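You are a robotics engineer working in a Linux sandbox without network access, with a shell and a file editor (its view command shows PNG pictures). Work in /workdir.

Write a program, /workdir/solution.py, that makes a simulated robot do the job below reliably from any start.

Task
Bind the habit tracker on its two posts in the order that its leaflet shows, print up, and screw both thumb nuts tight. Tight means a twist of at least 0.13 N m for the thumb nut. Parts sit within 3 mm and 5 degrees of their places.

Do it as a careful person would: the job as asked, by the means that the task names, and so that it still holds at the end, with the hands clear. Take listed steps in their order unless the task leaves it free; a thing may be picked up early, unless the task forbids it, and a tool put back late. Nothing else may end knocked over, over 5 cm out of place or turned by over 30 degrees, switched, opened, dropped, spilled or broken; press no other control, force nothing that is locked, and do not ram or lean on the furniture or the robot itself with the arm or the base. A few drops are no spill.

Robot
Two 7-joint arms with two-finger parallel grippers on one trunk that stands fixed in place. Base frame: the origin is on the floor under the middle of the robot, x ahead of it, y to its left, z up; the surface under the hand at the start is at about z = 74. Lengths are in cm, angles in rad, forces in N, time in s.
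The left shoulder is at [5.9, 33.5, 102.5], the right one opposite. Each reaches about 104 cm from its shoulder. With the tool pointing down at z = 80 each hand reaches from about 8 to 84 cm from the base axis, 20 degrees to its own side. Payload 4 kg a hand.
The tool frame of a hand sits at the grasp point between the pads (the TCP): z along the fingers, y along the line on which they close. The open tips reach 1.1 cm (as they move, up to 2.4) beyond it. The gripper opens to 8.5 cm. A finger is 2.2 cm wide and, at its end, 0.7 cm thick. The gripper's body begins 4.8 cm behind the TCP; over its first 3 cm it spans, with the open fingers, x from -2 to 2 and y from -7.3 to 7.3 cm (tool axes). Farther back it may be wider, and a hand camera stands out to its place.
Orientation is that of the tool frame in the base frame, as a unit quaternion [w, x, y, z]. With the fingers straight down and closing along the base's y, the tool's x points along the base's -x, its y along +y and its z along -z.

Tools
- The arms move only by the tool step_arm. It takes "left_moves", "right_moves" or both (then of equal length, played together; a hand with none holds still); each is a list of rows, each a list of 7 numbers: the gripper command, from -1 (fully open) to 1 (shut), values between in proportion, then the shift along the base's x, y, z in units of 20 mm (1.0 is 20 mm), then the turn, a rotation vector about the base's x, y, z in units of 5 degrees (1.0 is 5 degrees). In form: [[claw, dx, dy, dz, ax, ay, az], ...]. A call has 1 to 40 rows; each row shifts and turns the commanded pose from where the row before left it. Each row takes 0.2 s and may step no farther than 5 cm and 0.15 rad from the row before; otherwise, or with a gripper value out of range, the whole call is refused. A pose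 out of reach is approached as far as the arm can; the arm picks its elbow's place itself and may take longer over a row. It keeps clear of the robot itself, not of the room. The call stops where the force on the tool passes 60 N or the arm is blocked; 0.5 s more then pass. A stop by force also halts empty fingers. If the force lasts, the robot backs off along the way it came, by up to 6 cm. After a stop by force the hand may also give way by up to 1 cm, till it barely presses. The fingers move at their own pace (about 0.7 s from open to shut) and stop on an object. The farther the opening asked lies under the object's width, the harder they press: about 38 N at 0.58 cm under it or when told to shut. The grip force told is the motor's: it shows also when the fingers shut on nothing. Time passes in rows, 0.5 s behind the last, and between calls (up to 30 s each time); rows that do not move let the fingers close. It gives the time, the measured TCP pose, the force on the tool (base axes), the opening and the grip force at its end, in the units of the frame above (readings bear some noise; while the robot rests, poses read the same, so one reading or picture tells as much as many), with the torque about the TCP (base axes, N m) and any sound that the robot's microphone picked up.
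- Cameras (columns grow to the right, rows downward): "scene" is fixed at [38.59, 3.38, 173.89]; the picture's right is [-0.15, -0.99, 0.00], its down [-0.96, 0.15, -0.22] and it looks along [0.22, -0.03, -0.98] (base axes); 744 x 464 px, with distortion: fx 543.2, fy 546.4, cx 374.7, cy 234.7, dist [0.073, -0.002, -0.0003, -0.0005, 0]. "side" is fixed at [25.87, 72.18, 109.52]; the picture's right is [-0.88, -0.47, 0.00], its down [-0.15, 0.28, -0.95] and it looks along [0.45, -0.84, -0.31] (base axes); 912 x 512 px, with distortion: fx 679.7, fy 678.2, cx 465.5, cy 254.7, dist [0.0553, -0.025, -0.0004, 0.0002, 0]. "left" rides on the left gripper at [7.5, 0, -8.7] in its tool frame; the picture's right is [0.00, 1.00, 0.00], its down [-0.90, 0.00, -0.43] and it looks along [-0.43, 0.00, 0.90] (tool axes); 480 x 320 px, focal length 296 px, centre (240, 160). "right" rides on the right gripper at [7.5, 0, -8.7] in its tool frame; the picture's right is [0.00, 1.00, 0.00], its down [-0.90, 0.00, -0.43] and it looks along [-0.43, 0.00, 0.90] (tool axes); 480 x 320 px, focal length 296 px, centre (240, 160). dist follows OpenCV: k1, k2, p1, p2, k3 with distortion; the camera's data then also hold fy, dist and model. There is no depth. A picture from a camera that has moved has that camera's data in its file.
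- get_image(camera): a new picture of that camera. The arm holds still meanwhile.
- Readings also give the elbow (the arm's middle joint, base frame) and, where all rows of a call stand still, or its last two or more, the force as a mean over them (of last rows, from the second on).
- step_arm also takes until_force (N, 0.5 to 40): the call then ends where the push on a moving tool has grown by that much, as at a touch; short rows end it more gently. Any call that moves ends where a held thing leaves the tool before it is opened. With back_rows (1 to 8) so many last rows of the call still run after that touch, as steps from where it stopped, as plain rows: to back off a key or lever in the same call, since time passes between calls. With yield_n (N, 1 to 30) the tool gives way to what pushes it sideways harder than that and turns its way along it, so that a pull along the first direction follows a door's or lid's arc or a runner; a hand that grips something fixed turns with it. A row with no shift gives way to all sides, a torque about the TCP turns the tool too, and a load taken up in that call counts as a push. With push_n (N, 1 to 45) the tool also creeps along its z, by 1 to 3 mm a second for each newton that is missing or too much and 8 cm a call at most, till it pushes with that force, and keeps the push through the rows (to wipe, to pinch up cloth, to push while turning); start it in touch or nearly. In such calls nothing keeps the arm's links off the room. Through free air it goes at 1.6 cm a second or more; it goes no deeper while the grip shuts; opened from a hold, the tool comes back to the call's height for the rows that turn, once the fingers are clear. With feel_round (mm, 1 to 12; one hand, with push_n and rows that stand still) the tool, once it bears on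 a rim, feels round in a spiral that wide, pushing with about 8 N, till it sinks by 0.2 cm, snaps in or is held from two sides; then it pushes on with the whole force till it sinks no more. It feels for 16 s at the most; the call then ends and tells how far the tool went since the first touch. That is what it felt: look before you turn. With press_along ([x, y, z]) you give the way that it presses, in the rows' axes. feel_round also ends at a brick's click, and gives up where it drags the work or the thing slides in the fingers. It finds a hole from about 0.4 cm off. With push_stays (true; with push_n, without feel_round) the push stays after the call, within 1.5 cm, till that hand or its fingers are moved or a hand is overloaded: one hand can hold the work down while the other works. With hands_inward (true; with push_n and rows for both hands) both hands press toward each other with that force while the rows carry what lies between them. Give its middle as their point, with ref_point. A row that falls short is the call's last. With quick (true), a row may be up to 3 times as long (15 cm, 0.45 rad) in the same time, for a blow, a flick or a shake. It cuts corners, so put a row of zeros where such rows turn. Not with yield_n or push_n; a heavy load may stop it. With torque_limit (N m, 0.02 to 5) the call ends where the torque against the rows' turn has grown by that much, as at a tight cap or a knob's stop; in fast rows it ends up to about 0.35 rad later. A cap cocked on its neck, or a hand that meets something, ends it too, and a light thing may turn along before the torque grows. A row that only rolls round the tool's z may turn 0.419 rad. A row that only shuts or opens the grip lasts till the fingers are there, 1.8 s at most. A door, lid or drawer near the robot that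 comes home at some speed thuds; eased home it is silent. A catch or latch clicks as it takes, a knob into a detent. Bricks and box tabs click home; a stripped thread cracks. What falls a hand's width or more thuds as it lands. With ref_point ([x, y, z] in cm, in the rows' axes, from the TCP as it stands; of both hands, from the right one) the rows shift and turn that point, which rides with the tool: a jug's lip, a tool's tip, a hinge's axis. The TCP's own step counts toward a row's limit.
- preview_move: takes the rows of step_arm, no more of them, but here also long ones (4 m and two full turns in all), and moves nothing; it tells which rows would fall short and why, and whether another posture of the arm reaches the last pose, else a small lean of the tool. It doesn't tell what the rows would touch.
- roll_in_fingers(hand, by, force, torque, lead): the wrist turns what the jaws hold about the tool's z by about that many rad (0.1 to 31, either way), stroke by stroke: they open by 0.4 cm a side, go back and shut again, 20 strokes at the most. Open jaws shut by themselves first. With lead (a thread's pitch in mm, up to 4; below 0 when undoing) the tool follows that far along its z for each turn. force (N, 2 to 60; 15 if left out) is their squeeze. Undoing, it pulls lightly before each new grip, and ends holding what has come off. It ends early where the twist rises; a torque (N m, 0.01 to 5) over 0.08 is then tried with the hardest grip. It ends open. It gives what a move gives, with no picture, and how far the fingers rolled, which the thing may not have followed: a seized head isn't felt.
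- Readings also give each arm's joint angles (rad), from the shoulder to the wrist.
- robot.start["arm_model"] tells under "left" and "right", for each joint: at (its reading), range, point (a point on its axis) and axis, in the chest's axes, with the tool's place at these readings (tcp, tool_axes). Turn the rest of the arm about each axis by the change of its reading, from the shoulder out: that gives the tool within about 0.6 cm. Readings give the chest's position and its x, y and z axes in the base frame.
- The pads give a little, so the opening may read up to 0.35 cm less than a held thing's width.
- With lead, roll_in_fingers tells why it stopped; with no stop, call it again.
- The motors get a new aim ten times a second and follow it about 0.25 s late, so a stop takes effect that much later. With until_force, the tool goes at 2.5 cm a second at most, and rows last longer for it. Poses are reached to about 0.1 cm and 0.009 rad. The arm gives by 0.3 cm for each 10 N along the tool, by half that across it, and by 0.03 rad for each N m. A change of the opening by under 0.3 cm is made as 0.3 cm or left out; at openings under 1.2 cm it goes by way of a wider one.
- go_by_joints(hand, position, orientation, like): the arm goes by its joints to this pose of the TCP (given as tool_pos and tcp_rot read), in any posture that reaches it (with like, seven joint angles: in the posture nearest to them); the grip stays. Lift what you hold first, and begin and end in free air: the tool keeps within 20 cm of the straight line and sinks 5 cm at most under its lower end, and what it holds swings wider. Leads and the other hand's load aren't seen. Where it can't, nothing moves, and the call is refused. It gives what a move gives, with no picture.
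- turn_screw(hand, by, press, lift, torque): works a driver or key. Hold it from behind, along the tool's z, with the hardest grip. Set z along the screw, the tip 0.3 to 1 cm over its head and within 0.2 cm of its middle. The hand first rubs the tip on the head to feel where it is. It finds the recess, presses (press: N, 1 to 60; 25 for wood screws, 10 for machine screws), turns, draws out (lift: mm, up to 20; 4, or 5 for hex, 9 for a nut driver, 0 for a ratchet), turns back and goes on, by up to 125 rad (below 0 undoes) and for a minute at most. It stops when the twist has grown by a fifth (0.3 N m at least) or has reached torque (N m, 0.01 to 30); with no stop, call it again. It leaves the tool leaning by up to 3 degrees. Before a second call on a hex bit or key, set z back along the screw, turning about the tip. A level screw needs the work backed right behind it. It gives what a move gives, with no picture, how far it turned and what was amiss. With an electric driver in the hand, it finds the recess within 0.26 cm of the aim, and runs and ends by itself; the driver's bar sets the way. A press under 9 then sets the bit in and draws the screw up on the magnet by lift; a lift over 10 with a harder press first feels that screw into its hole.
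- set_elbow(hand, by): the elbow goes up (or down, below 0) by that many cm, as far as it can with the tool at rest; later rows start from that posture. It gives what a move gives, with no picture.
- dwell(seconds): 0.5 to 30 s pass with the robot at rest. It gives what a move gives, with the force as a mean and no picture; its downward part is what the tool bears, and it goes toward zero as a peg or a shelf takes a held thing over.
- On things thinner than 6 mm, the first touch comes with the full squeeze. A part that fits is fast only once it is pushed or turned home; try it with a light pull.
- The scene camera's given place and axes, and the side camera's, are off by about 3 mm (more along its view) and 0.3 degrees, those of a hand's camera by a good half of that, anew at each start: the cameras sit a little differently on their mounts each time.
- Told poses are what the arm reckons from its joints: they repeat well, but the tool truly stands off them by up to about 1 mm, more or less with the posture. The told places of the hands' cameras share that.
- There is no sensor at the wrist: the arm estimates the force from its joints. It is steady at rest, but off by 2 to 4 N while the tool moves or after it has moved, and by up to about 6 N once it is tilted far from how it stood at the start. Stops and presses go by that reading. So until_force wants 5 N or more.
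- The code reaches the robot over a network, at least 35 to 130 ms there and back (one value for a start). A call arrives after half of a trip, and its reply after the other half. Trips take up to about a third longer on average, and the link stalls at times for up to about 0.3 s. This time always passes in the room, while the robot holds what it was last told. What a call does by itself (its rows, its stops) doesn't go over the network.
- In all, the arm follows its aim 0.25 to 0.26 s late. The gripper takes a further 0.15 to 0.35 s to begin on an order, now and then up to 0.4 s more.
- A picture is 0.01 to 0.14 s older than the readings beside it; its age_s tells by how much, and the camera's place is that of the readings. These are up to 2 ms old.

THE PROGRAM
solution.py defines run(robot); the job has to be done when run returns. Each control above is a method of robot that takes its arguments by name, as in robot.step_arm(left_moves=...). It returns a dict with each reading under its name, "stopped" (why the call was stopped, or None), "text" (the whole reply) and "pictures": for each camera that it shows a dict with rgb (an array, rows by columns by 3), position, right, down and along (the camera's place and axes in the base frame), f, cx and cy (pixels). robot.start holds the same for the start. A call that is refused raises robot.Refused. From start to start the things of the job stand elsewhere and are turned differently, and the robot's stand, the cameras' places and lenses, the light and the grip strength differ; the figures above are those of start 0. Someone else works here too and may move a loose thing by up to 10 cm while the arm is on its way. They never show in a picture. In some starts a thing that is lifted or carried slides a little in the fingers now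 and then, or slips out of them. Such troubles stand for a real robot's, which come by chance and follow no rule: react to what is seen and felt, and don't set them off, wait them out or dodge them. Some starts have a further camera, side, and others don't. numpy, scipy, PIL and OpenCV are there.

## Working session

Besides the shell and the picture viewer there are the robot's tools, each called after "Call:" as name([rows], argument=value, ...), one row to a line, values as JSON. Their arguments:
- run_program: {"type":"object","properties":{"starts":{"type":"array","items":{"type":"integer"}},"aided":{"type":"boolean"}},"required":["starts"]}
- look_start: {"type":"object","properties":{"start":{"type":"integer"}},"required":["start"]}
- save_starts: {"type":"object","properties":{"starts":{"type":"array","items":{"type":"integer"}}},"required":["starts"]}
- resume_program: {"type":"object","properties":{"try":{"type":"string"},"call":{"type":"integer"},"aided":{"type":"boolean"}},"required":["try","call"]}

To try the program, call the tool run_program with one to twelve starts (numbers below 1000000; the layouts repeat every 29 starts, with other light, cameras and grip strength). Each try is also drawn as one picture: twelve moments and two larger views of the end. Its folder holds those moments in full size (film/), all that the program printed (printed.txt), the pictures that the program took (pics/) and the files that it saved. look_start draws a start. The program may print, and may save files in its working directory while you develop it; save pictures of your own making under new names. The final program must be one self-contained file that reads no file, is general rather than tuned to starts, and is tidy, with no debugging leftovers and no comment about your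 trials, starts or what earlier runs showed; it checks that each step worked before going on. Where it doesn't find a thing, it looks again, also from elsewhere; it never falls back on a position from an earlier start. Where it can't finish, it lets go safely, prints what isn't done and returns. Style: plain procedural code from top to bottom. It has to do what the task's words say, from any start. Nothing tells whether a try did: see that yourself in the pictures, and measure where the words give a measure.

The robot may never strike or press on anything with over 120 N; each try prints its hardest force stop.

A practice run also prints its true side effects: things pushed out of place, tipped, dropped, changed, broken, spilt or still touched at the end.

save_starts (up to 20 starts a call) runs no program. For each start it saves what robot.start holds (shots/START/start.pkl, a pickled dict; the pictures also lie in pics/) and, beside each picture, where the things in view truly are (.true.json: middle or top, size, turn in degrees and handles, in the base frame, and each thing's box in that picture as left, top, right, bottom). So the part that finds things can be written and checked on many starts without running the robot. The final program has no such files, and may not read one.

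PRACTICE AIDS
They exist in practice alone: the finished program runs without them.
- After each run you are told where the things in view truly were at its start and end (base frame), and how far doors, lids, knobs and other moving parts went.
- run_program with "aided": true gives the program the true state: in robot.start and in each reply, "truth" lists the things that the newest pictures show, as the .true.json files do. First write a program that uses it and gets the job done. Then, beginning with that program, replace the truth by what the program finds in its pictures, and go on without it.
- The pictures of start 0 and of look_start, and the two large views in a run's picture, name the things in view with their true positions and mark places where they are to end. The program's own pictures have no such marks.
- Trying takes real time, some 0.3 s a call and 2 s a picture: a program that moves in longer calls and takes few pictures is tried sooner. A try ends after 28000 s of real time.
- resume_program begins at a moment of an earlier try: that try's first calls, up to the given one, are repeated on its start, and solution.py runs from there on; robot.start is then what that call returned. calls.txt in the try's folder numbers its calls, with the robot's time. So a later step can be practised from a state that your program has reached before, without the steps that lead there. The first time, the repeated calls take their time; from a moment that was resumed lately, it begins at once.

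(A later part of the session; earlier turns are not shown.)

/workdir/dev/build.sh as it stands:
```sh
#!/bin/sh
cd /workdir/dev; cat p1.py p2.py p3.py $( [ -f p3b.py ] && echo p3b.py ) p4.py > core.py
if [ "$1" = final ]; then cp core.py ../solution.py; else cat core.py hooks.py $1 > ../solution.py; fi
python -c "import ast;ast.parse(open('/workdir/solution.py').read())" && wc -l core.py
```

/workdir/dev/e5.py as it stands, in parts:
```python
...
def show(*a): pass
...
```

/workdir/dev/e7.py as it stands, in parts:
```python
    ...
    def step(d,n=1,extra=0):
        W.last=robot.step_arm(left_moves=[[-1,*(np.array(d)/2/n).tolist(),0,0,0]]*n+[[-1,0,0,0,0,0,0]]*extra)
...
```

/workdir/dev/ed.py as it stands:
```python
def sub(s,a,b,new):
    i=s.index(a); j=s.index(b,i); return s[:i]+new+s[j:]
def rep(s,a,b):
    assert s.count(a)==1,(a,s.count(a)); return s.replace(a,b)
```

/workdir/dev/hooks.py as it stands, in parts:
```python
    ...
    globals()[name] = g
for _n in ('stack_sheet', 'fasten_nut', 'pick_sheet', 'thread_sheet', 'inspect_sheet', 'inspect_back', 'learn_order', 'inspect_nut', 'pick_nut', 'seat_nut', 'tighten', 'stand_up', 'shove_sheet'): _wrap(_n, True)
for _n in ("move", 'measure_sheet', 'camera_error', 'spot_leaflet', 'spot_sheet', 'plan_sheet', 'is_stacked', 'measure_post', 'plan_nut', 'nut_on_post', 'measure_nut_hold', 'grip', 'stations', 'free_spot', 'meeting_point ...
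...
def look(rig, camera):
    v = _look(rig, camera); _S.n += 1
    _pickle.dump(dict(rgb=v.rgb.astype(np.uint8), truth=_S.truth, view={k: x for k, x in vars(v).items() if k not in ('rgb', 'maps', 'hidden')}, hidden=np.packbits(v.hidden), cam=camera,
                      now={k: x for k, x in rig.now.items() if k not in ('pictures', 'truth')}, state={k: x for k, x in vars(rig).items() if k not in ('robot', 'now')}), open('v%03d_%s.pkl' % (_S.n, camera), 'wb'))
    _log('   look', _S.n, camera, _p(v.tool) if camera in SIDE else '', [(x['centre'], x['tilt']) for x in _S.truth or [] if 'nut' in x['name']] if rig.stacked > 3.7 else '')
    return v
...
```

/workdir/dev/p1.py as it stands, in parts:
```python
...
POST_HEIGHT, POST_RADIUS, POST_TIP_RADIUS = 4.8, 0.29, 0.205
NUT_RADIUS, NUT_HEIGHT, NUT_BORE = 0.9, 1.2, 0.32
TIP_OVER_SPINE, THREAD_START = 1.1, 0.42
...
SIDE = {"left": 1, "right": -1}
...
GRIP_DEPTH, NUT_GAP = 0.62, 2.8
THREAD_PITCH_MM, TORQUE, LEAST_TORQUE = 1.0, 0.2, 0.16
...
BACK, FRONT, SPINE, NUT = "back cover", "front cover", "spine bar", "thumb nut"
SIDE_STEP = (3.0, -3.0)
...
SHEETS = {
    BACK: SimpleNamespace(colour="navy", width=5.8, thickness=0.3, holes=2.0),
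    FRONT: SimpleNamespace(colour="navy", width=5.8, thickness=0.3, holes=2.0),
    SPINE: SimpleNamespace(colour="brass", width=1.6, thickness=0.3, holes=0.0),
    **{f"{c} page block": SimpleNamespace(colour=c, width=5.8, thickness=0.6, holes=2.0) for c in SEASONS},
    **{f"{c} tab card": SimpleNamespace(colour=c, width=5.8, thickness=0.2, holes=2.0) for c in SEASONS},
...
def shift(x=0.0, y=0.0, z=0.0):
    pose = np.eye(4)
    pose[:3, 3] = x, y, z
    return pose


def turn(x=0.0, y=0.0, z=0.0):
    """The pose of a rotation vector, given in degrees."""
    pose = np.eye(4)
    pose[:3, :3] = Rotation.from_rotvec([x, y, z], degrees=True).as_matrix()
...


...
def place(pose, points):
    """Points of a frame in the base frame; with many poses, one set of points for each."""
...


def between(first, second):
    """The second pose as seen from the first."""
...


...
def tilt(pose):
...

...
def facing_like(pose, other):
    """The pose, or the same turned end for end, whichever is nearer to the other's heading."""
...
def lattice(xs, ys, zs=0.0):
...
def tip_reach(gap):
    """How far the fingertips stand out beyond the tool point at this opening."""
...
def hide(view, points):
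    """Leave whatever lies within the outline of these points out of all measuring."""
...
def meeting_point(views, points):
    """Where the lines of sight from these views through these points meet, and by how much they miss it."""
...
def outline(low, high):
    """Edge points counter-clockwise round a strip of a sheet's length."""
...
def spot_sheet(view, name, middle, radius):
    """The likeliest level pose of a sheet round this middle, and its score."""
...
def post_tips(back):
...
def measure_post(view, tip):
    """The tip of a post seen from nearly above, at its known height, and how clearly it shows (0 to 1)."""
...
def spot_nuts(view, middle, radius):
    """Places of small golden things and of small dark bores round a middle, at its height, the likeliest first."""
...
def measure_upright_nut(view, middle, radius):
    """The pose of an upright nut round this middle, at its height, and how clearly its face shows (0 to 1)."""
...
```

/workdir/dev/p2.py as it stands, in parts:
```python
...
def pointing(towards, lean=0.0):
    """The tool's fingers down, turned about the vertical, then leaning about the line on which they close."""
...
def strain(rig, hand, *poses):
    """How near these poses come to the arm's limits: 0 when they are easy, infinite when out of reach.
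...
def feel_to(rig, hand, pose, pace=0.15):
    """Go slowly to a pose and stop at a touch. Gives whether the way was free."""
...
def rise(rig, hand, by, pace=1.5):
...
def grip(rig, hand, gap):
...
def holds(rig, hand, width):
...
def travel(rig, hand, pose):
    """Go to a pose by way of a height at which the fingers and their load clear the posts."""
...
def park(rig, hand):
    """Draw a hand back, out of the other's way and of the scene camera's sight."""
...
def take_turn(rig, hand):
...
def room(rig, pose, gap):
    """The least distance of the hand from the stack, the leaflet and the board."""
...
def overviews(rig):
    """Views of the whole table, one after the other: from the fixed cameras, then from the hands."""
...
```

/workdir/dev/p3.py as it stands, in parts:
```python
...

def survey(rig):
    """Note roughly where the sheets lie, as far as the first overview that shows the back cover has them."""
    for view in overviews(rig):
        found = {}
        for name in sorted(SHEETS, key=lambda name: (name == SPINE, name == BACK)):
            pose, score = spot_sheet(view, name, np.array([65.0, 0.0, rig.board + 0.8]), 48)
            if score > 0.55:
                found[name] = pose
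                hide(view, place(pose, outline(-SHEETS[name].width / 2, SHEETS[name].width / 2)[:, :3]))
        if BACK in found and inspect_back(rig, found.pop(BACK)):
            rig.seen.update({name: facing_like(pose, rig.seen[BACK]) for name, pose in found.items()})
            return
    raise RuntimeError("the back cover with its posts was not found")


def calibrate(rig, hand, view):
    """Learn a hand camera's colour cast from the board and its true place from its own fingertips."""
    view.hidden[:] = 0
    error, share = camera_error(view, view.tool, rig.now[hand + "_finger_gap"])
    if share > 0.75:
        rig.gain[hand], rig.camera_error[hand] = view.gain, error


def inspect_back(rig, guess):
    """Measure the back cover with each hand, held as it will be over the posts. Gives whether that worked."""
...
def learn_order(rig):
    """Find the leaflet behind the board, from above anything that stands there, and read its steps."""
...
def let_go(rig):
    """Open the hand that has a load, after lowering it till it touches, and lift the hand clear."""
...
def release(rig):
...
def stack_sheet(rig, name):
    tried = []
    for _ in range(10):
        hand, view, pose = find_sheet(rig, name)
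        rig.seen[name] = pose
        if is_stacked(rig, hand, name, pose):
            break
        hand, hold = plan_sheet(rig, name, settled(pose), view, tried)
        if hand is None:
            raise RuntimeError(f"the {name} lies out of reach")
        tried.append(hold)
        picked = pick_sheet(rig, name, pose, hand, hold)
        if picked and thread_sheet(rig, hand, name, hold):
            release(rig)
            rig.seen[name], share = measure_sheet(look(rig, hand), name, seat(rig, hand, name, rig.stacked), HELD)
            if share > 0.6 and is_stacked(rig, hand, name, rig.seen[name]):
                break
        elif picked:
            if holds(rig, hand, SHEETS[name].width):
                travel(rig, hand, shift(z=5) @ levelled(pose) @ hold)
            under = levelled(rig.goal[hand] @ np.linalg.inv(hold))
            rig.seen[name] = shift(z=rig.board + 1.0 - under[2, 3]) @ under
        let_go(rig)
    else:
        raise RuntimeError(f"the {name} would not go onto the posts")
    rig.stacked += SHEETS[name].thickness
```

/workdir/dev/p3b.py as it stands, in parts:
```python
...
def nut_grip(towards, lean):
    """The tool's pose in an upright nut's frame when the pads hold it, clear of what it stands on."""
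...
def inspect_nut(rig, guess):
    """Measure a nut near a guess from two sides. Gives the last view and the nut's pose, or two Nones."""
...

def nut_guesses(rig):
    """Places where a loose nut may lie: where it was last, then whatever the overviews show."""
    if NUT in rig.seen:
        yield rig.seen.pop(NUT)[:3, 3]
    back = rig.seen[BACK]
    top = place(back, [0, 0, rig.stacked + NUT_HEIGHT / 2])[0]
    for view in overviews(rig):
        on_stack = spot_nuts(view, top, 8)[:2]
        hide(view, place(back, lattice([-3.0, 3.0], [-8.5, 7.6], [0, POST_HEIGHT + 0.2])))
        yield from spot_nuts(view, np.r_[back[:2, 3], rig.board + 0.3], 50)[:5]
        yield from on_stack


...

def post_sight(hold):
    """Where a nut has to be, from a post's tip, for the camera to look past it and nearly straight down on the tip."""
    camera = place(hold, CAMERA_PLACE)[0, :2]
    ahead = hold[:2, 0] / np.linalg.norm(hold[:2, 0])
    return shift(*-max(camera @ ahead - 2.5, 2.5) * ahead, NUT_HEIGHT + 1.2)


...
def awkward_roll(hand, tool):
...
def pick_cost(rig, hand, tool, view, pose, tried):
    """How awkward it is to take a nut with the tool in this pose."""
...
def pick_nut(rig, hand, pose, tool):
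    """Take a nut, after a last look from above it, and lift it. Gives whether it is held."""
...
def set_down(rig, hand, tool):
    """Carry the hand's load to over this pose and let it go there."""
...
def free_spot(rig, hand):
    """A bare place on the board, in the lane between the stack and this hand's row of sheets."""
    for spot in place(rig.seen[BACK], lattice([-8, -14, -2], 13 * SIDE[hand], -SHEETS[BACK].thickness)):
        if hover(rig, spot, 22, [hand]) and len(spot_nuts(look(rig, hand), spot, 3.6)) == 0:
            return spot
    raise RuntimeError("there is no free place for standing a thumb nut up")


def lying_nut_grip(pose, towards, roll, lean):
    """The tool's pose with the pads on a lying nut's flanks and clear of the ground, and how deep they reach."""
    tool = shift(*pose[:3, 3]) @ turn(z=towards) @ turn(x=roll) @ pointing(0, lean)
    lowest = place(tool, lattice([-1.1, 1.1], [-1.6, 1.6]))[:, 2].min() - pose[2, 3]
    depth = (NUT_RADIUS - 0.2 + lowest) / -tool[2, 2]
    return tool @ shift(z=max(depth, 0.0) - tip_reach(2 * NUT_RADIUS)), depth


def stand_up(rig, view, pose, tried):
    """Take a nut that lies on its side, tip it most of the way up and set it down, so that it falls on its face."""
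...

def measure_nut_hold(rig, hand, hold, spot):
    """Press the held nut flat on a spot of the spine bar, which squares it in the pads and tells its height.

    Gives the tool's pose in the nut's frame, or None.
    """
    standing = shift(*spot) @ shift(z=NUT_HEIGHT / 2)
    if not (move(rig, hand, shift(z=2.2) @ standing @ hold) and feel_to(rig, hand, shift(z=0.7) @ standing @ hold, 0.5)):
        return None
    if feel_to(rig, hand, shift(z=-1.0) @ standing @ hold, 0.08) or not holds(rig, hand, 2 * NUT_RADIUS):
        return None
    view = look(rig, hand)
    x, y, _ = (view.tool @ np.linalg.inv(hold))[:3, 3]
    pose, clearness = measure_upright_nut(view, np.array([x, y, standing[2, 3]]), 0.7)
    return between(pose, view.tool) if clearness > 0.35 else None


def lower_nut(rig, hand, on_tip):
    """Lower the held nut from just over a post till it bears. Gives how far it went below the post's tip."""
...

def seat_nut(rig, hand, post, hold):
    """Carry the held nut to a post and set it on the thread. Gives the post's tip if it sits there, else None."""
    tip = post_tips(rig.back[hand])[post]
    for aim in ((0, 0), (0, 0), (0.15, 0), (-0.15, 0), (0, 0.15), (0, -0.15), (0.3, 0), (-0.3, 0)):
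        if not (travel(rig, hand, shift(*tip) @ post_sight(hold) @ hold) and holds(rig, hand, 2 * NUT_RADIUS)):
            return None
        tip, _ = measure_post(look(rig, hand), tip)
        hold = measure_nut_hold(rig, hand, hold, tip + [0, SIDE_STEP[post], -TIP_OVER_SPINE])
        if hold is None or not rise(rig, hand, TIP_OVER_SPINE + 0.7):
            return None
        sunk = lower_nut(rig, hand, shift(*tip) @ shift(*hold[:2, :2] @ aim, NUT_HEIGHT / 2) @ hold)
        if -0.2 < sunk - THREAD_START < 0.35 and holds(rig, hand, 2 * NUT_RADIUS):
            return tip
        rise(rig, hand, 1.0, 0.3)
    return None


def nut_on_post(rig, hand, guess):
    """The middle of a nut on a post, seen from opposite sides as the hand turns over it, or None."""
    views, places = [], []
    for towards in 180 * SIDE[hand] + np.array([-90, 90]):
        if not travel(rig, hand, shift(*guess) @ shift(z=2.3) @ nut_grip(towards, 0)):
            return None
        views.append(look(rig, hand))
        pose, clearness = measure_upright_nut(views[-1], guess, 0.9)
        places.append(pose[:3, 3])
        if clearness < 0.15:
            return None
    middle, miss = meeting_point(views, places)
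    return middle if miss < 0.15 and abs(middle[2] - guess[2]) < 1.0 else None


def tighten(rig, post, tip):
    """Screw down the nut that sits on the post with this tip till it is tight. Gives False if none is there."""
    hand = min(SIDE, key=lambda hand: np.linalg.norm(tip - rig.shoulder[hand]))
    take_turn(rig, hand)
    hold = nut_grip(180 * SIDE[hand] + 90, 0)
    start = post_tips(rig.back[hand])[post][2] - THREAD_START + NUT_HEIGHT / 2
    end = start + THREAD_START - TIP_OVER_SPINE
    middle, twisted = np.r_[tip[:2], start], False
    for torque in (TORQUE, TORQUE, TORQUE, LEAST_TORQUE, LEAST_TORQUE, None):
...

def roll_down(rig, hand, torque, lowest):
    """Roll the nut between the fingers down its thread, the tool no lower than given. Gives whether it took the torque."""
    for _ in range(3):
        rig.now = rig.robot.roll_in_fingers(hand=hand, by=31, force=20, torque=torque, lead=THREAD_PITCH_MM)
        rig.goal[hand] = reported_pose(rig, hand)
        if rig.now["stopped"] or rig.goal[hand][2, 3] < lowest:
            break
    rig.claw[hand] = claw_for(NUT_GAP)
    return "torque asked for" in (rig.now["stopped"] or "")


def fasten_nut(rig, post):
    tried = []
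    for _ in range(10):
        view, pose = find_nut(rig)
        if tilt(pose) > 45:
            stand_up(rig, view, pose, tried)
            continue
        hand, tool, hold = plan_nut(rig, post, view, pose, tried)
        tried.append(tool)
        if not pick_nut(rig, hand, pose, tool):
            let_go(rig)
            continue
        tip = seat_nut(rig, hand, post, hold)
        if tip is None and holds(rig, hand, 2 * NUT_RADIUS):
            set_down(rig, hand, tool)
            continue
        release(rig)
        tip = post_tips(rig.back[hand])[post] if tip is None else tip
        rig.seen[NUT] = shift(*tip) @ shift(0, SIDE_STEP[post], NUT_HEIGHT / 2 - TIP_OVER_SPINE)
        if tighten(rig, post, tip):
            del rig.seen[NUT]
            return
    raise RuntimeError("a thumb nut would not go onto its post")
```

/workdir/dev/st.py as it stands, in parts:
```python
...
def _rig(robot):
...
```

```bash
cd /workdir/dev; cat > /tmp/e.py <<'EOF'
from ed import *
s=open('p3b.py').read()

s=sub(s,'def nut_guesses(rig):','def post_sight(hold):','''def nut_guesses(rig, last):
    """Places where a loose nut may lie: where it was last, then whatever the overviews show."""
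    if last is not None:
        yield last[:3, 3]
    back = rig.seen[BACK]
    top = place(back, [0, 0, rig.stacked + NUT_HEIGHT / 2])[0]
    for view in overviews(rig):
        on_stack = spot_nuts(view, top, 8)[:2]
        hide(view, place(back, lattice([-3.0, 3.0], [-8.5, 7.6], [0, POST_HEIGHT + 0.2])))
        yield from spot_nuts(view, np.r_[back[:2, 3], rig.board + 0.3], 50)[:5]
        yield from on_stack


def find_nut(rig):
    """A close view of a loose nut, and its pose. As its faces look alike, it is taken to face as it did last."""
    last, empty = rig.seen.pop(NUT, None), []
    for guess in nut_guesses(rig, last):
        if sum(np.linalg.norm(guess - earlier) < 2 for earlier in empty) >= 2:
            continue
        view, pose = inspect_nut(rig, guess)
        if pose is None or np.linalg.norm((post_tips(rig.seen[BACK]) - pose[:3, 3])[:, :2], axis=1).min() < 0.8:
            empty.append(guess)
            continue
        if last is not None and np.linalg.norm((pose - last)[:3, 3]) < 5 and pose[:3, 2] @ last[:3, 2] < 0:
            pose = pose @ turn(x=180)
        rig.seen[NUT] = pose
        return view, pose
    raise RuntimeError("no loose thumb nut was found")


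''')

s=sub(s,'def lying_nut_grip(','def measure_nut_hold(','''def tipping_grips(pose):
    """Ways to tip a nut from its head or its side: the cost, the tool's pose at the nut, its lean for letting go."""
    if tilt(pose) > 135:
        yield from ((0, shift(*pose[:3, 3]) @ nut_grip(towards, 45), -35) for towards in range(0, 360, 15))
        return
    axis = np.degrees(np.arctan2(pose[1, 2], pose[0, 2]))
    for lean, tipped in ((-30, 35), (30, -35), (-15, 47), (0, 60)):
        for towards in (axis, axis + 180):
            for roll in (0, -15, 15, -28, 28):
                tool = shift(*pose[:3, 3]) @ turn(z=towards) @ turn(x=roll) @ pointing(0, lean)
                lowest = place(tool, lattice([-1.1, 1.1], [-1.6, 1.6]))[:, 2].min() - pose[2, 3]
                depth = (NUT_RADIUS - 0.2 + lowest) / -tool[2, 2]
                onto_head = tilt(pointing(0, tipped) @ between(tool, pose)) > 90
                cost = abs(tipped) / 5 + abs(roll) / 4 + 30 * max(-depth, 0) + 10 * onto_head
                yield cost, tool @ shift(z=max(depth, 0.0) - tip_reach(2 * NUT_RADIUS)), tipped


def tip_nut(rig, view, pose, tried):
    """Take a nut, tip it and set it down, so that it falls from its head onto its side, or from there onto its foot."""
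    cost, hand, tool, tipped = min(((cost + pick_cost(rig, hand, tool, view, pose, tried), hand, tool, tipped)
                                    for cost, tool, tipped in tipping_grips(pose) for hand in SIDE),
                                   key=lambda option: option[0])
    if not np.isfinite(cost):
        raise RuntimeError("a fallen thumb nut lies out of reach")
    tried.append(tool)
    spot = shift(*free_spot(rig, hand)) @ shift(z=NUT_RADIUS)
    rests = [spot @ pointing(towards, tipped) @ shift(z=-tip_reach(2 * NUT_RADIUS)) for towards in range(0, 360, 15)]
    rest = min(rests, key=lambda rest: strain(rig, hand, rest, shift(z=8) @ rest) + awkward_roll(hand, rest)
               + 25 * max(1.0 - room(rig, rest, NUT_GAP), 0) + abs(rest[1, 2]) * 5)
    if pick_nut(rig, hand, pose, tool):
        if travel(rig, hand, shift(z=7) @ rest):
            rig.seen[NUT] = rest @ between(tool, pose) if tilt(pose) > 135 else spot
            tool = rest
        set_down(rig, hand, tool)
    let_go(rig)


''')
s=rep(s,'there is no free place for standing a thumb nut up','there is no free place for tipping a thumb nut')

s=sub(s,'def seat_nut(','def roll_down(','''def seat_nut(rig, hand, post, hold):
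    """Carry the held nut to a post and set it on the thread.

    Gives the post's tip if the nut sits there, else None, and whether it slid past the thread, being upside down.
    """
    tip = post_tips(rig.back[hand])[post]
    for aim in ((0, 0), (0, 0), (0.15, 0), (-0.15, 0), (0, 0.15), (0, -0.15), (0.3, 0), (-0.3, 0)):
        if not (travel(rig, hand, shift(*tip) @ post_sight(hold) @ hold) and holds(rig, hand, 2 * NUT_RADIUS)):
            break
        tip, _ = measure_post(look(rig, hand), tip)
        hold = measure_nut_hold(rig, hand, hold, tip + [0, SIDE_STEP[post], -TIP_OVER_SPINE])
        if hold is None or not rise(rig, hand, TIP_OVER_SPINE + 0.7):
            break
        sunk = lower_nut(rig, hand, shift(*tip) @ shift(*hold[:2, :2] @ aim, NUT_HEIGHT / 2) @ hold)
        if not holds(rig, hand, 2 * NUT_RADIUS):
            break
        if -0.2 < sunk - THREAD_START < 0.35:
            return tip, False
        rise(rig, hand, max(sunk, 0) + 0.8, 0.3)
        if sunk > THREAD_START + 0.5:
            return None, True
    return None, False


def nut_on_post(rig, hand, guess):
    """The middle of a nut on a post, seen from opposite sides as the hand turns over it, or None."""
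    views, places = [], []
    for towards in 180 * SIDE[hand] + np.array([-90, 90]):
        if not travel(rig, hand, shift(*guess) @ shift(z=2.3) @ nut_grip(towards, 0)):
            return None
        views.append(look(rig, hand))
        pose, clearness = measure_upright_nut(views[-1], guess, 0.55)
        places.append(pose[:3, 3])
        if clearness < 0.15:
            return None
    middle, miss = meeting_point(views, places)
    return middle if miss < 0.15 and np.linalg.norm((middle - guess)[:2]) < 0.45 else None


def tighten(rig, post, tip):
    """Screw down the nut that sits on the post with this tip till it is tight. Gives False if none is there."""
    hand = min(SIDE, key=lambda hand: np.linalg.norm(tip - rig.shoulder[hand]))
    take_turn(rig, hand)
    hold = nut_grip(180 * SIDE[hand] + 90, 0)
    start = post_tips(rig.back[hand])[post][2] - THREAD_START + NUT_HEIGHT / 2
    end = start + THREAD_START - TIP_OVER_SPINE
    middle, twisted = np.r_[tip[:2], start], False
    for torque in (TORQUE, TORQUE, TORQUE, LEAST_TORQUE, LEAST_TORQUE, None):
        seen = nut_on_post(rig, hand, middle)
        middle = middle if seen is None else seen
        if twisted and middle[2] < end + 0.35:
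            return True
        if torque is None:
            break
        tool = shift(*middle[:2], np.clip(middle[2], end + 0.1, start + 0.1)) @ hold
        grip(rig, hand, NUT_GAP)
        if all(step(rig, hand, shift(z=height) @ tool) for step, height in ((travel, 2.3), (feel_to, 1.2), (feel_to, 0))):
            grip(rig, hand, 2 * NUT_RADIUS - 0.4)
            if not holds(rig, hand, 2 * NUT_RADIUS):
                rig.load = (hand, 2 * NUT_RADIUS)
                release(rig)
                return False
            twisted = roll_down(rig, hand, torque, end + hold[2, 3] - 0.2)
            middle[2] = max(rig.goal[hand][2, 3] - hold[2, 3], end)
        rise(rig, hand, 2.3)
    raise RuntimeError("a thumb nut would not come tight")


''')
s=rep(s,'''        if all(step(rig, hand, shift(z=height) @ tool) for step, height in ((travel, 2.3), (feel_to, 1.2), (feel_to, 0))):
''','''        near = travel(rig, hand, shift(z=2.3) @ tool) and feel_to(rig, hand, shift(z=1.2) @ tool)
        if near and feel_to(rig, hand, tool):
''')
s=rep(s,'''    for _ in range(10):
        view, pose = find_nut(rig)
        if tilt(pose) > 45:
            stand_up(rig, view, pose, tried)''','''    for _ in range(16):
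        view, pose = find_nut(rig)
        if tilt(pose) > 45:
            tip_nut(rig, view, pose, tried)''')
s=rep(s,'''        tip = seat_nut(rig, hand, post, hold)
        if tip is None and holds(rig, hand, 2 * NUT_RADIUS):
''','''        tip, upside_down = seat_nut(rig, hand, post, hold)
        if tip is None and holds(rig, hand, 2 * NUT_RADIUS):
            rig.seen[NUT] = pose @ turn(x=180 * upside_down)
''')
open('p3b.py','w').write(s)

s=open('p3.py').read()
s=sub(s,'def survey(rig):','def calibrate(','''def spot_sheets(rig, view):
    """Roughly where the sheets lie, as far as this overview shows them."""
    found = {}
    for name in sorted(SHEETS, key=lambda name: (name == SPINE, name == BACK)):
        pose, score = spot_sheet(view, name, np.array([65.0, 0.0, rig.board + 0.8]), 48)
        if score > 0.55:
            found[name] = pose
            hide(view, place(pose, outline(-SHEETS[name].width / 2, SHEETS[name].width / 2)[:, :3]))
    return found


def find_back(rig):
    for view in overviews(rig):
        guess = spot_sheets(rig, view).get(BACK)
        if guess is not None and inspect_back(rig, guess):
            return
    raise RuntimeError("the back cover with its posts was not found")


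def survey(rig):
    """Note where the loose sheets lie before any of them is on the stack."""
    for name, pose in spot_sheets(rig, next(overviews(rig))).items():
        rig.seen.setdefault(name, facing_like(pose, rig.seen[BACK]))


''')
open('p3.py','w').write(s)
s=open('p4.py').read()
s=rep(s,'''        survey(rig)
        order = learn_order(rig)
''','''        find_back(rig)
        order = learn_order(rig)
        survey(rig)
''')
open('p4.py','w').write(s)
s=open('hooks.py').read()
s=s.replace("'stand_up'","'tip_nut'")
open('hooks.py','w').write(s)
EOF
PYTHONPATH=. python /tmp/e.py && python mkstate.py 018_start25 72 > st.py; grep -n 'look 7[0-4]\|fasten_nut' ../runs/018_start25/log.txt | cut -c1-200; grep -n 'nut_on_post' ../runs/018_*/log.txt | cut -c1-160 | head -70
```

```text
321: 363.7 c246 >> fasten_nut 0
362: 606.4 c290    look 70 right (69.91 -7.54 83.85 h-89.9 t0.8) [([69.9, -7.3, 79.5], 0), ([81.6, 6.7, 74.9], 90)]
364: 611.7 c292    look 71 right (69.89 -7.43 83.85 h90.4 t0.0) [([69.9, -7.3, 79.5], 0), ([81.6, 6.7, 74.9], 90)]
369: 611.7 c292    fasten_nut -> None
370: 611.7 c292 >> fasten_nut 1
373: 616.7 c295    look 72 scene  [([69.9, -7.3, 79.5], 0), ([81.6, 6.7, 74.9], 90)]
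375: 622.4 c298    look 73 left (81.84 14.61 82.02 h-67.5 t29.9) [([69.9, -7.3, 79.5], 0), ([81.6, 6.7, 74.9], 90)]
378: 625.0 c300    look 74 left (75.31 12.04 82.07 h-67.5 t29.8) [([69.9, -7.3, 79.5], 0), ([81.6, 6.7, 74.9], 90)]
../runs/018_start10/log.txt:358: 395.1 c279    nut_on_post right [69.84, -7.36, 80.1] -> [69.73, -7.45, 80.03]
../runs/018_start10/log.txt:369: 584.7 c292    nut_on_post right [69.73, -7.45, 79.42] -> [69.8, -7.41, 79.33]
../runs/018_start10/log.txt:410: 639.5 c326    nut_on_post left [69.99, 2.81, 80.13] -> [69.99, 2.7, 80.01]
../runs/018_start10/log.txt:422: 838.6 c340    nut_on_post left [69.99, 2.7, 79.45] -> [69.98, 2.77, 79.28]
../runs/018_start11/log.txt:356: 398.6 c277    nut_on_post right [69.78, -7.5, 80.0] -> [69.78, -7.52, 79.92]
../runs/018_start11/log.txt:367: 587.5 c290    nut_on_post right [69.78, -7.52, 79.32] -> [69.76, -7.52, 79.23]
../runs/018_start11/log.txt:408: 639.0 c324    nut_on_post left [69.97, 2.7, 80.16] -> [69.92, 2.75, 80.03]
../runs/018_start11/log.txt:420: 828.7 c338    nut_on_post left [69.92, 2.75, 79.48] -> [69.96, 2.85, 79.43]
../runs/018_start12/log.txt:369: 453.3 c290    nut_on_post right [69.94, -12.54, 79.99] -> [70.01, -12.4, 79.88]
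../runs/018_start12/log.txt:380: 643.1 c303    nut_on_post right [70.01, -12.4, 79.31] -> [70.02, -12.39, 79.22]
../runs/018_start12/log.txt:424: 702.0 c341    nut_on_post right [70.07, -2.36, 79.99] -> [70.01, -2.38, 79.85]
../runs/018_start12/log.txt:435: 891.3 c354    nut_on_post right [70.01, -2.38, 79.31] -> None
../runs/018_start12/log.txt:445: 923.8 c366    nut_on_post right [70.01, -2.38, 79.31] -> None
../runs/018_start12/log.txt:455: 976.8 c379    nut_on_post right [70.01, -2.38, 79.31] -> None
../runs/018_start12/log.txt:464:1006.5 c390    nut_on_post right [70.01, -2.38, 79.31] -> [70.07, -2.34, 79.23]
../runs/018_start14/log.txt:355: 392.9 c277    nut_on_post right [69.85, -7.32, 80.07] -> [69.79, -7.36, 79.97]
../runs/018_start14/log.txt:366: 581.4 c290    nut_on_post right [69.79, -7.36, 79.39] -> [69.81, -7.37, 79.36]
../runs/018_start14/log.txt:410: 640.5 c327    nut_on_post left [69.78, 2.66, 80.14] -> [70.0, 2.55, 79.97]
../runs/018_start14/log.txt:422: 830.7 c341    nut_on_post left [70.0, 2.55, 79.46] -> [70.06, 2.56, 79.33]
../runs/018_start16/log.txt:371: 423.1 c285    nut_on_post right [69.83, -12.5, 80.14] -> [69.84, -12.55, 80.02]
../runs/018_start16/log.txt:382: 613.5 c298    nut_on_post right [69.84, -12.55, 79.46] -> [69.78, -12.5, 79.42]
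../runs/018_start16/log.txt:426: 678.6 c339    nut_on_post right [69.87, -2.44, 80.14] -> [69.86, -2.51, 80.0]
../runs/018_start16/log.txt:437: 868.4 c352    nut_on_post right [69.86, -2.51, 79.46] -> [69.76, -2.47, 79.41]
../runs/018_start25/log.txt:356: 422.2 c279    nut_on_post right [69.83, -7.59, 80.12] -> [69.98, -7.43, 79.94]
../runs/018_start25/log.txt:367: 611.7 c292    nut_on_post right [69.98, -7.43, 79.44] -> [70.02, -7.35, 79.37]
../runs/018_start3/log.txt:365: 402.8 c277    nut_on_post right [69.89, -7.47, 80.08] -> [69.88, -7.48, 79.94]
../runs/018_start3/log.txt:376: 591.7 c290    nut_on_post right [69.88, -7.48, 79.4] -> [69.79, -7.54, 79.34]
../runs/018_start3/log.txt:416: 644.0 c323    nut_on_post left [69.88, 2.73, 80.11] -> [69.83, 2.68, 79.96]
../runs/018_start3/log.txt:428: 835.6 c337    nut_on_post left [69.83, 2.68, 79.43] -> [69.79, 2.68, 79.34]
../runs/018_start5/log.txt:363: 399.0 c282    nut_on_post right [64.8, -7.58, 80.09] -> [65.06, -7.52, 79.95]
../runs/018_start5/log.txt:374: 588.9 c295    nut_on_post right [65.06, -7.52, 79.41] -> [65.12, -7.46, 79.38]
../runs/018_start5/log.txt:418: 646.2 c332    nut_on_post left [65.03, 2.56, 80.1] -> [64.77, 2.41, 79.96]
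../runs/018_start5/log.txt:431: 838.6 c347    nut_on_post left [64.77, 2.41, 79.42] -> [64.75, 2.4, 79.37]
../runs/018_start6/log.txt:402: 444.1 c290    nut_on_post right [70.02, -7.48, 80.1] -> [69.96, -7.43, 79.99]
../runs/018_start6/log.txt:413: 634.6 c303    nut_on_post right [69.96, -7.43, 79.42] -> [69.9, -7.37, 79.3]
../runs/018_start6/log.txt:457: 697.6 c342    nut_on_post left [70.01, 2.54, 80.17] -> [69.95, 2.51, 80.01]
../runs/018_start6/log.txt:469: 887.5 c356    nut_on_post left [69.95, 2.51, 79.49] -> [69.99, 2.45, 79.38]
../runs/018_start7/log.txt:374: 416.5 c287    nut_on_post right [65.06, -7.42, 80.15] -> [64.84, -7.39, 80.0]
../runs/018_start7/log.txt:385: 606.4 c300    nut_on_post right [64.84, -7.39, 79.47] -> [64.76, -7.31, 79.38]
../runs/018_start7/log.txt:426: 656.5 c334    nut_on_post left [65.0, 2.65, 80.19] -> [65.0, 2.62, 80.05]
../runs/018_start7/log.txt:438: 847.5 c348    nut_on_post left [65.0, 2.62, 79.51] -> [65.05, 2.63, 79.46]
../runs/018_start8/log.txt:457: 496.1 c306    nut_on_post right [64.77, -12.18, 80.05] -> [64.72, -12.28, 79.8]
../runs/018_start8/log.txt:468: 684.7 c319    nut_on_post right [64.72, -12.28, 79.37] -> [64.71, -12.22, 79.28]
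../runs/018_start8/log.txt:509: 745.7 c354    nut_on_post right [65.1, -2.33, 80.05] -> [64.79, -2.24, 79.81]
../runs/018_start8/log.txt:520: 934.0 c367    nut_on_post right [64.79, -2.24, 79.37] -> [64.79, -2.26, 79.22]
../runs/018_start9/log.txt:357: 419.9 c282    nut_on_post right [65.12, -7.4, 80.1] -> [64.93, -7.46, 79.98]
../runs/018_start9/log.txt:368: 610.7 c295    nut_on_post right [64.93, -7.46, 79.42] -> [64.83, -7.45, 79.39]
../runs/018_start9/log.txt:411: 670.3 c332    nut_on_post left [64.92, 2.58, 80.17] -> [65.05, 2.67, 79.98]
../runs/018_start9/log.txt:424: 861.5 c347    nut_on_post left [65.05, 2.67, 79.49] -> [65.04, 2.56, 79.35]
```

```bash
cd /workdir/dev; cat > /tmp/e.py <<'EOF'
from ed import *
s=open('p3b.py').read()
s=rep(s,'def nut_on_post(rig, hand, guess):','def nut_on_post(rig, hand, guess, radius):')
s=rep(s,'guess, 0.55)','guess, radius)')
s=rep(s,'miss < 0.15 and np.linalg.norm((middle - guess)[:2]) < 0.45 else','miss < 0.15 and abs(middle[2] - guess[2]) < 1.0 else')
s=rep(s,'seen = nut_on_post(rig, hand, middle)','seen = nut_on_post(rig, hand, middle, 0.4 if twisted else 0.9)')
open('p3b.py','w').write(s)
EOF
PYTHONPATH=. python /tmp/e.py
cat st.py > x5.py; cat >> x5.py <<'EOF'
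def _test(robot):
    rig=_rig(robot)
    for h in SIDE: rig.claw[h]=-1.0
    rig.seen.pop(NUT,None)
    fasten_nut(rig,1)
    for h in SIDE: park(rig,h)
EOF
./build.sh x5.py
```

```text
1478 core.py
```

Call:
resume_program(try="018_start25", call=295, aided=true)

```text
start 25: the program ran to its end; ended at 1041 s after 148 calls; force stops 0; side effects: none; picture: runs/020_start25/film.png
truly, at the start (base frame, cm): blue page block middle [67.8, 18.6, 75.9], turned -90.0 degrees; blue tab card middle [59.0, -23.8, 75.7], turned -90.0 degrees; orange page block middle [50.2, 18.6, 75.9], turned -90.0 degrees; orange tab card middle [76.6, -23.8, 75.7], turned -90.0 degrees; yellow page block middle [76.6, 18.6, 75.9], turned -90.0 degrees; yellow tab card middle [50.2, -23.8, 75.7], turned -90.0 degrees; green page block middle [59.0, 18.6, 75.9], turned -90.0 degrees; green tab card middle [67.8, -23.8, 75.7], turned -90.0 degrees; starry front cover middle [50.9, -2.4, 75.7], turned -90.0 degrees; spine bar middle [58.4, -2.4, 75.7], turned -90.0 degrees; thumb nut middle [61.9, 8.5, 75.4], turned 175.0 degrees; thumb nut middle [81.6, 6.7, 74.9], turned -92.0 degrees; binding project board middle [63.4, -2.4, 74.8], turned -90.0 degrees; tracker back cover middle [67.9, -2.4, 77.3], turned -90.0 degrees
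truly, at the end (base frame, cm): blue page block middle [67.9, -2.5, 75.4], turned -89.0 degrees; blue tab card middle [68.0, -2.8, 75.8], turned -89.0 degrees; orange page block middle [67.9, -2.4, 76.2], turned -90.0 degrees; orange tab card middle [67.9, -2.8, 76.6], turned -89.0 degrees; yellow page block middle [68.0, -2.3, 77.0], turned -90.0 degrees; yellow tab card middle [67.8, -2.8, 77.4], turned -89.0 degrees; green page block middle [68.0, -2.5, 77.8], turned -89.0 degrees; green tab card middle [68.0, -2.7, 78.2], turned -89.0 degrees; starry front cover middle [67.9, -2.4, 78.4], turned -90.0 degrees; spine bar middle [70.0, -2.3, 78.7], turned -89.0 degrees; thumb nut middle [70.0, -7.4, 79.5], turned -158.0 degrees; thumb nut middle [69.9, 2.6, 79.5], turned -143.0 degrees; binding project board middle [63.4, -2.4, 74.8], turned -90.0 degrees; tracker back cover middle [67.9, -2.4, 77.3], turned -90.0 degrees
```

```bash
cd /workdir; cat runs/020_start25/printed.txt; grep -v 'measure_\|meeting_point\|grip ' runs/020_start25/log.txt | cut -c1-210
```

```text
 616.8 c0 >> fasten_nut 1
 616.8 c1    look 1 scene  [([69.9, -7.3, 79.5], 0), ([81.6, 6.7, 74.9], 90)]
 616.8 c1 >> inspect_nut [81.2, 7.1, 75.22]
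 622.4 c4    look 2 left (81.84 14.63 82.20 h-67.8 t30.1) [([69.9, -7.3, 79.5], 0), ([81.6, 6.7, 74.9], 90)]
 624.6 c6    look 3 left (75.32 12.04 82.21 h-67.6 t29.9) [([69.9, -7.3, 79.5], 0), ([81.6, 6.7, 74.9], 90)]
 624.6 c6    inspect_nut -> [_ (81.60 6.55 75.02 h178.1 t89.4)]
 624.6 c6 >> tip_nut _ (81.60 6.55 75.02 h178.1 t89.4) []
 629.3 c9    look 4 left (59.96 12.20 87.20 h-90.2 t0.0) [([69.9, -7.3, 79.5], 0), ([81.6, 6.7, 74.9], 90)]
 629.3 c9    free_spot left -> [59.91, 10.64, 74.84]
 629.3 c9 >> pick_nut left (81.60 6.55 75.02 h178.1 t89.4) (80.46 6.58 76.99 h-1.5 t30.0)
 635.8 c13    look 5 left (80.53 6.69 83.12 h-1.4 t30.0) [([69.9, -7.3, 79.5], 0), ([81.6, 6.7, 74.9], 90)]
 644.7 c17    pick_nut -> True
 658.5 c22 !! move left to (58.50 10.64 74.12 h180.0 t35.0) at (58.55 10.54 77.77 h180.0 t34.9) row 9 (left hand): TOUCH [-1.0, -1.6, 0.1] gap 1.84 elbow [25.61, 8.51, 130.5]
 663.4 c26    tip_nut -> None
 663.4 c26 >> inspect_nut [59.91, 10.64, 75.74]
 667.2 c28    look 6 left (63.26 12.97 85.17 h-89.8 t0.0) [([69.9, -7.3, 79.5], 0), ([59.8, 10.7, 75.4], 180)]
 668.7 c30    look 7 left (56.27 12.95 85.18 h-89.9 t0.0) [([69.9, -7.3, 79.5], 0), ([59.8, 10.7, 75.4], 180)]
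 668.7 c30    inspect_nut -> [_ (59.74 10.56 75.40 h0.0 t0.0)]
 668.7 c30    plan_nut 1 _ -> [left (59.41 10.75 77.76 h-30.0 t15.0) (-0.38 0.00 2.35 h-0.0 t15.0)]
 668.7 c30 >> pick_nut left (59.74 10.56 75.40 h0.0 t0.0) (59.41 10.75 77.76 h-30.0 t15.0)
 673.0 c33    look 8 left (59.40 10.77 84.02 h-30.2 t15.1) [([69.9, -7.3, 79.5], 0), ([59.8, 10.7, 75.4], 180)]
 680.5 c37    pick_nut -> True
 680.5 c37 >> seat_nut left 1 (-0.38 0.00 2.35 h-0.0 t15.0)
 683.3 c40    look 9 left (66.88 2.32 84.70 h0.3 t14.8) [([69.9, -7.3, 79.5], 0), ([67.3, 2.5, 82.5], 179)]
 690.3 c43 !! move left to (69.47 -0.50 80.95 h-0.0 t15.0) at (69.52 -0.44 81.72 h-0.1 t15.1) row 21 (left hand): TOUCH [-1.9, -1.6, 0.8] gap 1.84 elbow [30.59, 2.09, 117.11]
 690.3 c44    look 10 left (69.51 -0.47 81.74 h-0.0 t15.1) [([69.9, -7.4, 79.5], 0), ([69.9, -0.3, 79.5], 179)]
 692.6 c47    look 11 left (69.47 2.47 83.54 h0.0 t15.1) [([69.9, -7.4, 79.5], 0), ([69.9, 2.6, 81.3], 179)]
 699.7 c49    lower_nut left (69.46 2.49 82.84 h-0.0 t15.1) -> 1.11
 701.7 c50    seat_nut -> [None True]
 708.0 c53 !! move left to (59.41 10.75 74.12 h-30.0 t15.0) at (59.36 10.79 77.65 h-30.2 t15.0) row 8 (left hand): TOUCH [1.2, -0.7, -0.1] gap 1.84 elbow [29.51, 9.4, 128.19]
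 713.5 c57 >> inspect_nut [59.74, 10.56, 75.4]
 716.3 c59    look 12 left (63.24 12.86 84.87 h-90.0 t0.0) [([69.9, -7.3, 79.5], 0), ([59.7, 10.9, 75.4], 180)]
 718.5 c61    look 13 left (56.24 12.89 84.79 h-89.9 t0.3) [([69.9, -7.3, 79.5], 0), ([59.7, 10.9, 75.4], 180)]
 718.5 c61    inspect_nut -> [_ (59.65 10.72 75.45 h0.0 t0.0)]
 718.5 c61 >> tip_nut _ (59.65 10.72 75.45 h0.0 t0.0) [(80.46 6.58 76.99 h-1.5 t30.0) (59.41 10.75 77.76 h-30.0 t15.0)]
 719.9 c63    look 14 left (59.91 12.22 87.17 h-89.9 t0.3) [([69.9, -7.3, 79.5], 0), ([59.7, 10.9, 75.4], 180)]
 721.3 c65    look 15 left (53.92 12.15 87.23 h-90.0 t0.0) [([69.9, -7.3, 79.5], 0), ([59.7, 10.9, 75.4], 180)]
 721.3 c65    free_spot left -> [53.91, 10.6, 74.84]
 721.3 c65 >> pick_nut left (59.65 10.72 75.45 h0.0 t0.0) (58.58 11.33 77.66 h-30.0 t45.0)
 726.8 c68    look 16 left (58.65 11.35 83.89 h-30.0 t44.7) [([69.9, -7.3, 79.5], 0), ([59.7, 10.9, 75.4], 180)]
 734.4 c72    pick_nut -> True
 747.9 c77 !! move left to (55.26 10.97 74.12 h15.0 t35.0) at (55.33 11.00 77.57 h15.0 t35.0) row 9 (left hand): TOUCH [2.0, -0.6, 4.0] gap 1.8 elbow [42.7, 15.3, 112.9]
 753.6 c81    tip_nut -> None
 753.6 c81 >> inspect_nut [53.37, 10.46, 76.15]
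 758.0 c83    look 17 left (56.83 12.82 85.57 h-90.1 t0.1) [([69.9, -7.3, 79.5], 0), ([53.7, 10.5, 75.7], 90)]
 760.5 c85    look 18 left (49.82 12.80 85.54 h-90.1 t0.0) [([69.9, -7.3, 79.5], 0), ([53.7, 10.5, 75.7], 90)]
 760.5 c85    inspect_nut -> [_ (53.66 10.25 75.67 h26.0 t89.8)]
 760.5 c85 >> tip_nut _ (53.66 10.25 75.67 h26.0 t89.8) [(80.46 6.58 76.99 h-1.5 t30.0) (59.41 10.75 77.76 h-30.0 t15.0) (58.58 11.33 77.66 h-30.0 t45.0)]
 763.1 c87    look 19 left (59.93 12.18 87.15 h-90.1 t0.3) [([69.9, -7.3, 79.5], 0), ([53.7, 10.5, 75.7], 90)]
 763.1 c87    free_spot left -> [59.91, 10.64, 74.84]
 763.1 c87 >> pick_nut left (53.66 10.25 75.67 h26.0 t89.8) (52.57 9.95 77.64 h-164.5 t30.0)
 768.3 c90    look 20 left (52.50 9.96 83.84 h-164.3 t30.0) [([69.9, -7.3, 79.5], 0), ([53.7, 10.5, 75.7], 90)]
 776.8 c94    pick_nut -> True
 790.1 c99 !! move left to (58.50 10.64 74.12 h-0.0 t35.0) at (58.36 10.79 77.63 h-0.2 t35.0) row 9 (left hand): TOUCH [-1.3, -0.1, 0.3] gap 1.84 elbow [30.3, 15.9, 132.22]
 795.5 c103    tip_nut -> None
 795.5 c103 >> inspect_nut [59.91, 10.64, 75.74]
 799.5 c105    look 21 left (63.47 13.00 85.21 h-90.0 t0.0) [([69.9, -7.3, 79.5], 0), ([59.4, 10.8, 75.4], 0)]
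 800.9 c107    look 22 left (56.45 12.94 85.24 h-89.9 t0.2) [([69.9, -7.3, 79.5], 0), ([59.4, 10.8, 75.4], 0)]
 800.9 c107    inspect_nut -> [_ (59.30 10.66 75.44 h0.0 t0.0)]
 800.9 c107    plan_nut 1 _ -> [left (59.11 10.99 77.79 h-60.0 t15.0) (-0.38 0.00 2.35 h-0.0 t15.0)]
 800.9 c107 >> pick_nut left (59.30 10.66 75.44 h0.0 t0.0) (59.11 10.99 77.79 h-60.0 t15.0)
 804.9 c110    look 23 left (59.24 11.04 83.96 h-60.2 t14.9) [([69.9, -7.3, 79.5], 0), ([59.4, 10.8, 75.4], 0)]
 812.5 c114    pick_nut -> True
 812.5 c114 >> seat_nut left 1 (-0.38 0.00 2.35 h-0.0 t15.0)
 816.6 c117    look 24 left (66.86 2.46 84.88 h-0.1 t14.9) [([69.9, -7.3, 79.5], 0), ([67.3, 2.6, 82.6], 1)]
 823.4 c120 !! move left to (69.44 -0.55 80.95 h-0.0 t15.0) at (69.51 -0.61 81.80 h0.4 t15.2) row 18 (left hand): TOUCH [-0.3, -1.8, 0.9] gap 1.8 elbow [31.27, 3.99, 119.5]
 823.4 c121    look 25 left (69.51 -0.60 81.79 h0.4 t15.2) [([70.0, -7.3, 79.5], 0), ([69.9, -0.4, 79.5], 0)]
 826.6 c124    look 26 left (69.35 2.33 83.49 h0.4 t15.2) [([70.0, -7.3, 79.5], 0), ([69.8, 2.5, 81.2], 0)]
 832.7 c126 !! move left to (69.43 2.45 81.67 h0.4 t15.2) at (69.44 2.47 82.40 h0.4 t15.2) row 21 (left hand): TOUCH [1.2, -2.2, 0.4] gap 1.8 elbow [31.41, 5.19, 121.29]
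 832.7 c126    lower_nut left (69.43 2.45 82.89 h0.4 t15.2) -> 0.49
 832.7 c126    seat_nut -> [[69.82, 2.45, 80.1] False]
 836.5 c129 >> tighten 1 [69.82, 2.45, 80.1]
 840.0 c131    look 27 left (69.85 2.48 84.72 h-90.0 t0.4) [([69.9, -7.3, 79.5], 0), ([69.9, 2.7, 80.1], 0)]
 845.4 c133    look 28 left (69.82 2.48 84.72 h90.0 t0.7) [([69.9, -7.3, 79.5], 0), ([69.9, 2.7, 80.1], 0)]
 845.4 c133    nut_on_post left [69.82, 2.45, 80.28] -> [69.81, 2.51, 80.12]
 853.9 c139    roll_in_fingers {'hand': 'left', 'by': 31, 'force': 20, 'torque': 0.2, 'lead': 1.0} None 17.279 6 [69.83, 2.6, 82.09] [1.2, 0.3, 2.6]
 917.4 c140    roll_in_fingers {'hand': 'left', 'by': 31, 'force': 20, 'torque': 0.2, 'lead': 1.0} None 15.882 6 [69.8, 2.59, 81.81] [0.0, 0.3, -0.4]
 988.1 c141    roll_in_fingers {'hand': 'left', 'by': 31, 'force': 20, 'torque': 0.2, 'lead': 1.0} the twist at the wrist rose to the torque asked for 4.712 4 [69.87, 2.55, 81.78] [0.6, -0.6, -0.5]
1026.4 c143    tuck left [0.489, 1.18, 0.22, 0.504, -0.211, 1.449, 0.483] [40.7, 15.21, 118.4] None
1029.7 c145    look 29 left (69.75 2.47 84.09 h-90.1 t0.5) [([70.0, -7.4, 79.5], 0), ([69.9, 2.6, 79.5], 0)]
1035.2 c147    look 30 left (69.81 2.47 84.17 h90.3 t0.0) [([70.0, -7.4, 79.5], 0), ([69.9, 2.6, 79.5], 0)]
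1035.2 c147    nut_on_post left [69.81, 2.51, 79.63] -> [69.83, 2.4, 79.53]
1035.2 c147    tighten -> True
1035.2 c147    fasten_nut -> None
1040.9 c148 end
```

```bash
cd /workdir/dev; ./build.sh; awk 'length>120{print FILENAME":"FNR": "$0}' p1.py p2.py p3.py p3b.py p4.py; python -m pyflakes core.py 2>&1 | head
```

```text
1478 core.py
p1.py:160:         "brass": hues(36, 68, 4) * ramp(saturation + 0.15 * red * ramp(hue, 46, 54), 0.34, 0.46) * ramp(value, 0.15, 0.3),
p1.py:164:         "ink": ramp((1 - smooth / (cv2.morphologyEx(smooth, cv2.MORPH_CLOSE, np.ones((25, 25))) + 1)).max(2), 0.15, 0.4),
p1.py:467:     inner, outer = (sample(view.rgb, project(view, places[:, None] + rings + side * outward)) for side in (-0.025, 0.025))
p1.py:478:     ends = [np.round(length / 2 * (1 + np.outer([-1, 1], end))).astype(int) for end in circle([0, 0, 0], 1, 24)[:12, :2]]
p1.py:573:     large = np.r_[lattice([3.2, 5, 6.2], [-9.5, -18]), lattice([3.5, 5.5], [-5, -2, 1]), lattice(28.4, [0, 4, 8, 15, 18])]
p1.py:574:     blank = np.concatenate([np.r_[cell_point(step, 2.2, [-2, -0.5]), cell_point(step, 8.6, [2, 3])] for step in range(1, 11)])
p2.py:189:         sheet = place(rig.leaflet, lattice(np.linspace(0, LEAFLET_HEIGHT, 12), np.linspace(-1, 1, 12) * LEAFLET_WIDTH / 2))
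p3.py:43:             if hand not in rig.camera_error and hover(rig, guess[:3, 3], distance, [hand], 90 + SIDE[hand] * heading(guess)):
p3.py:60:         guess = max((guess, guess @ turn(z=180)), key=lambda pose: sum(measure_post(view, top)[1] for top in post_tips(pose)))
p3.py:112:     beside = place(pose, lattice([-gap / 2 - 0.5, gap / 2 + 0.5], np.linspace(-7, 7, 30), -SHEETS[name].thickness - GRIP_DEPTH))
p3b.py:198:     if not (move(rig, hand, shift(z=2.2) @ standing @ hold) and feel_to(rig, hand, shift(z=0.7) @ standing @ hold, 0.5)):
p3b.py:291:     """Roll the nut between the fingers down its thread, the tool no lower than given. Gives whether it took the torque."""
python3.13: No module named pyflakes
```

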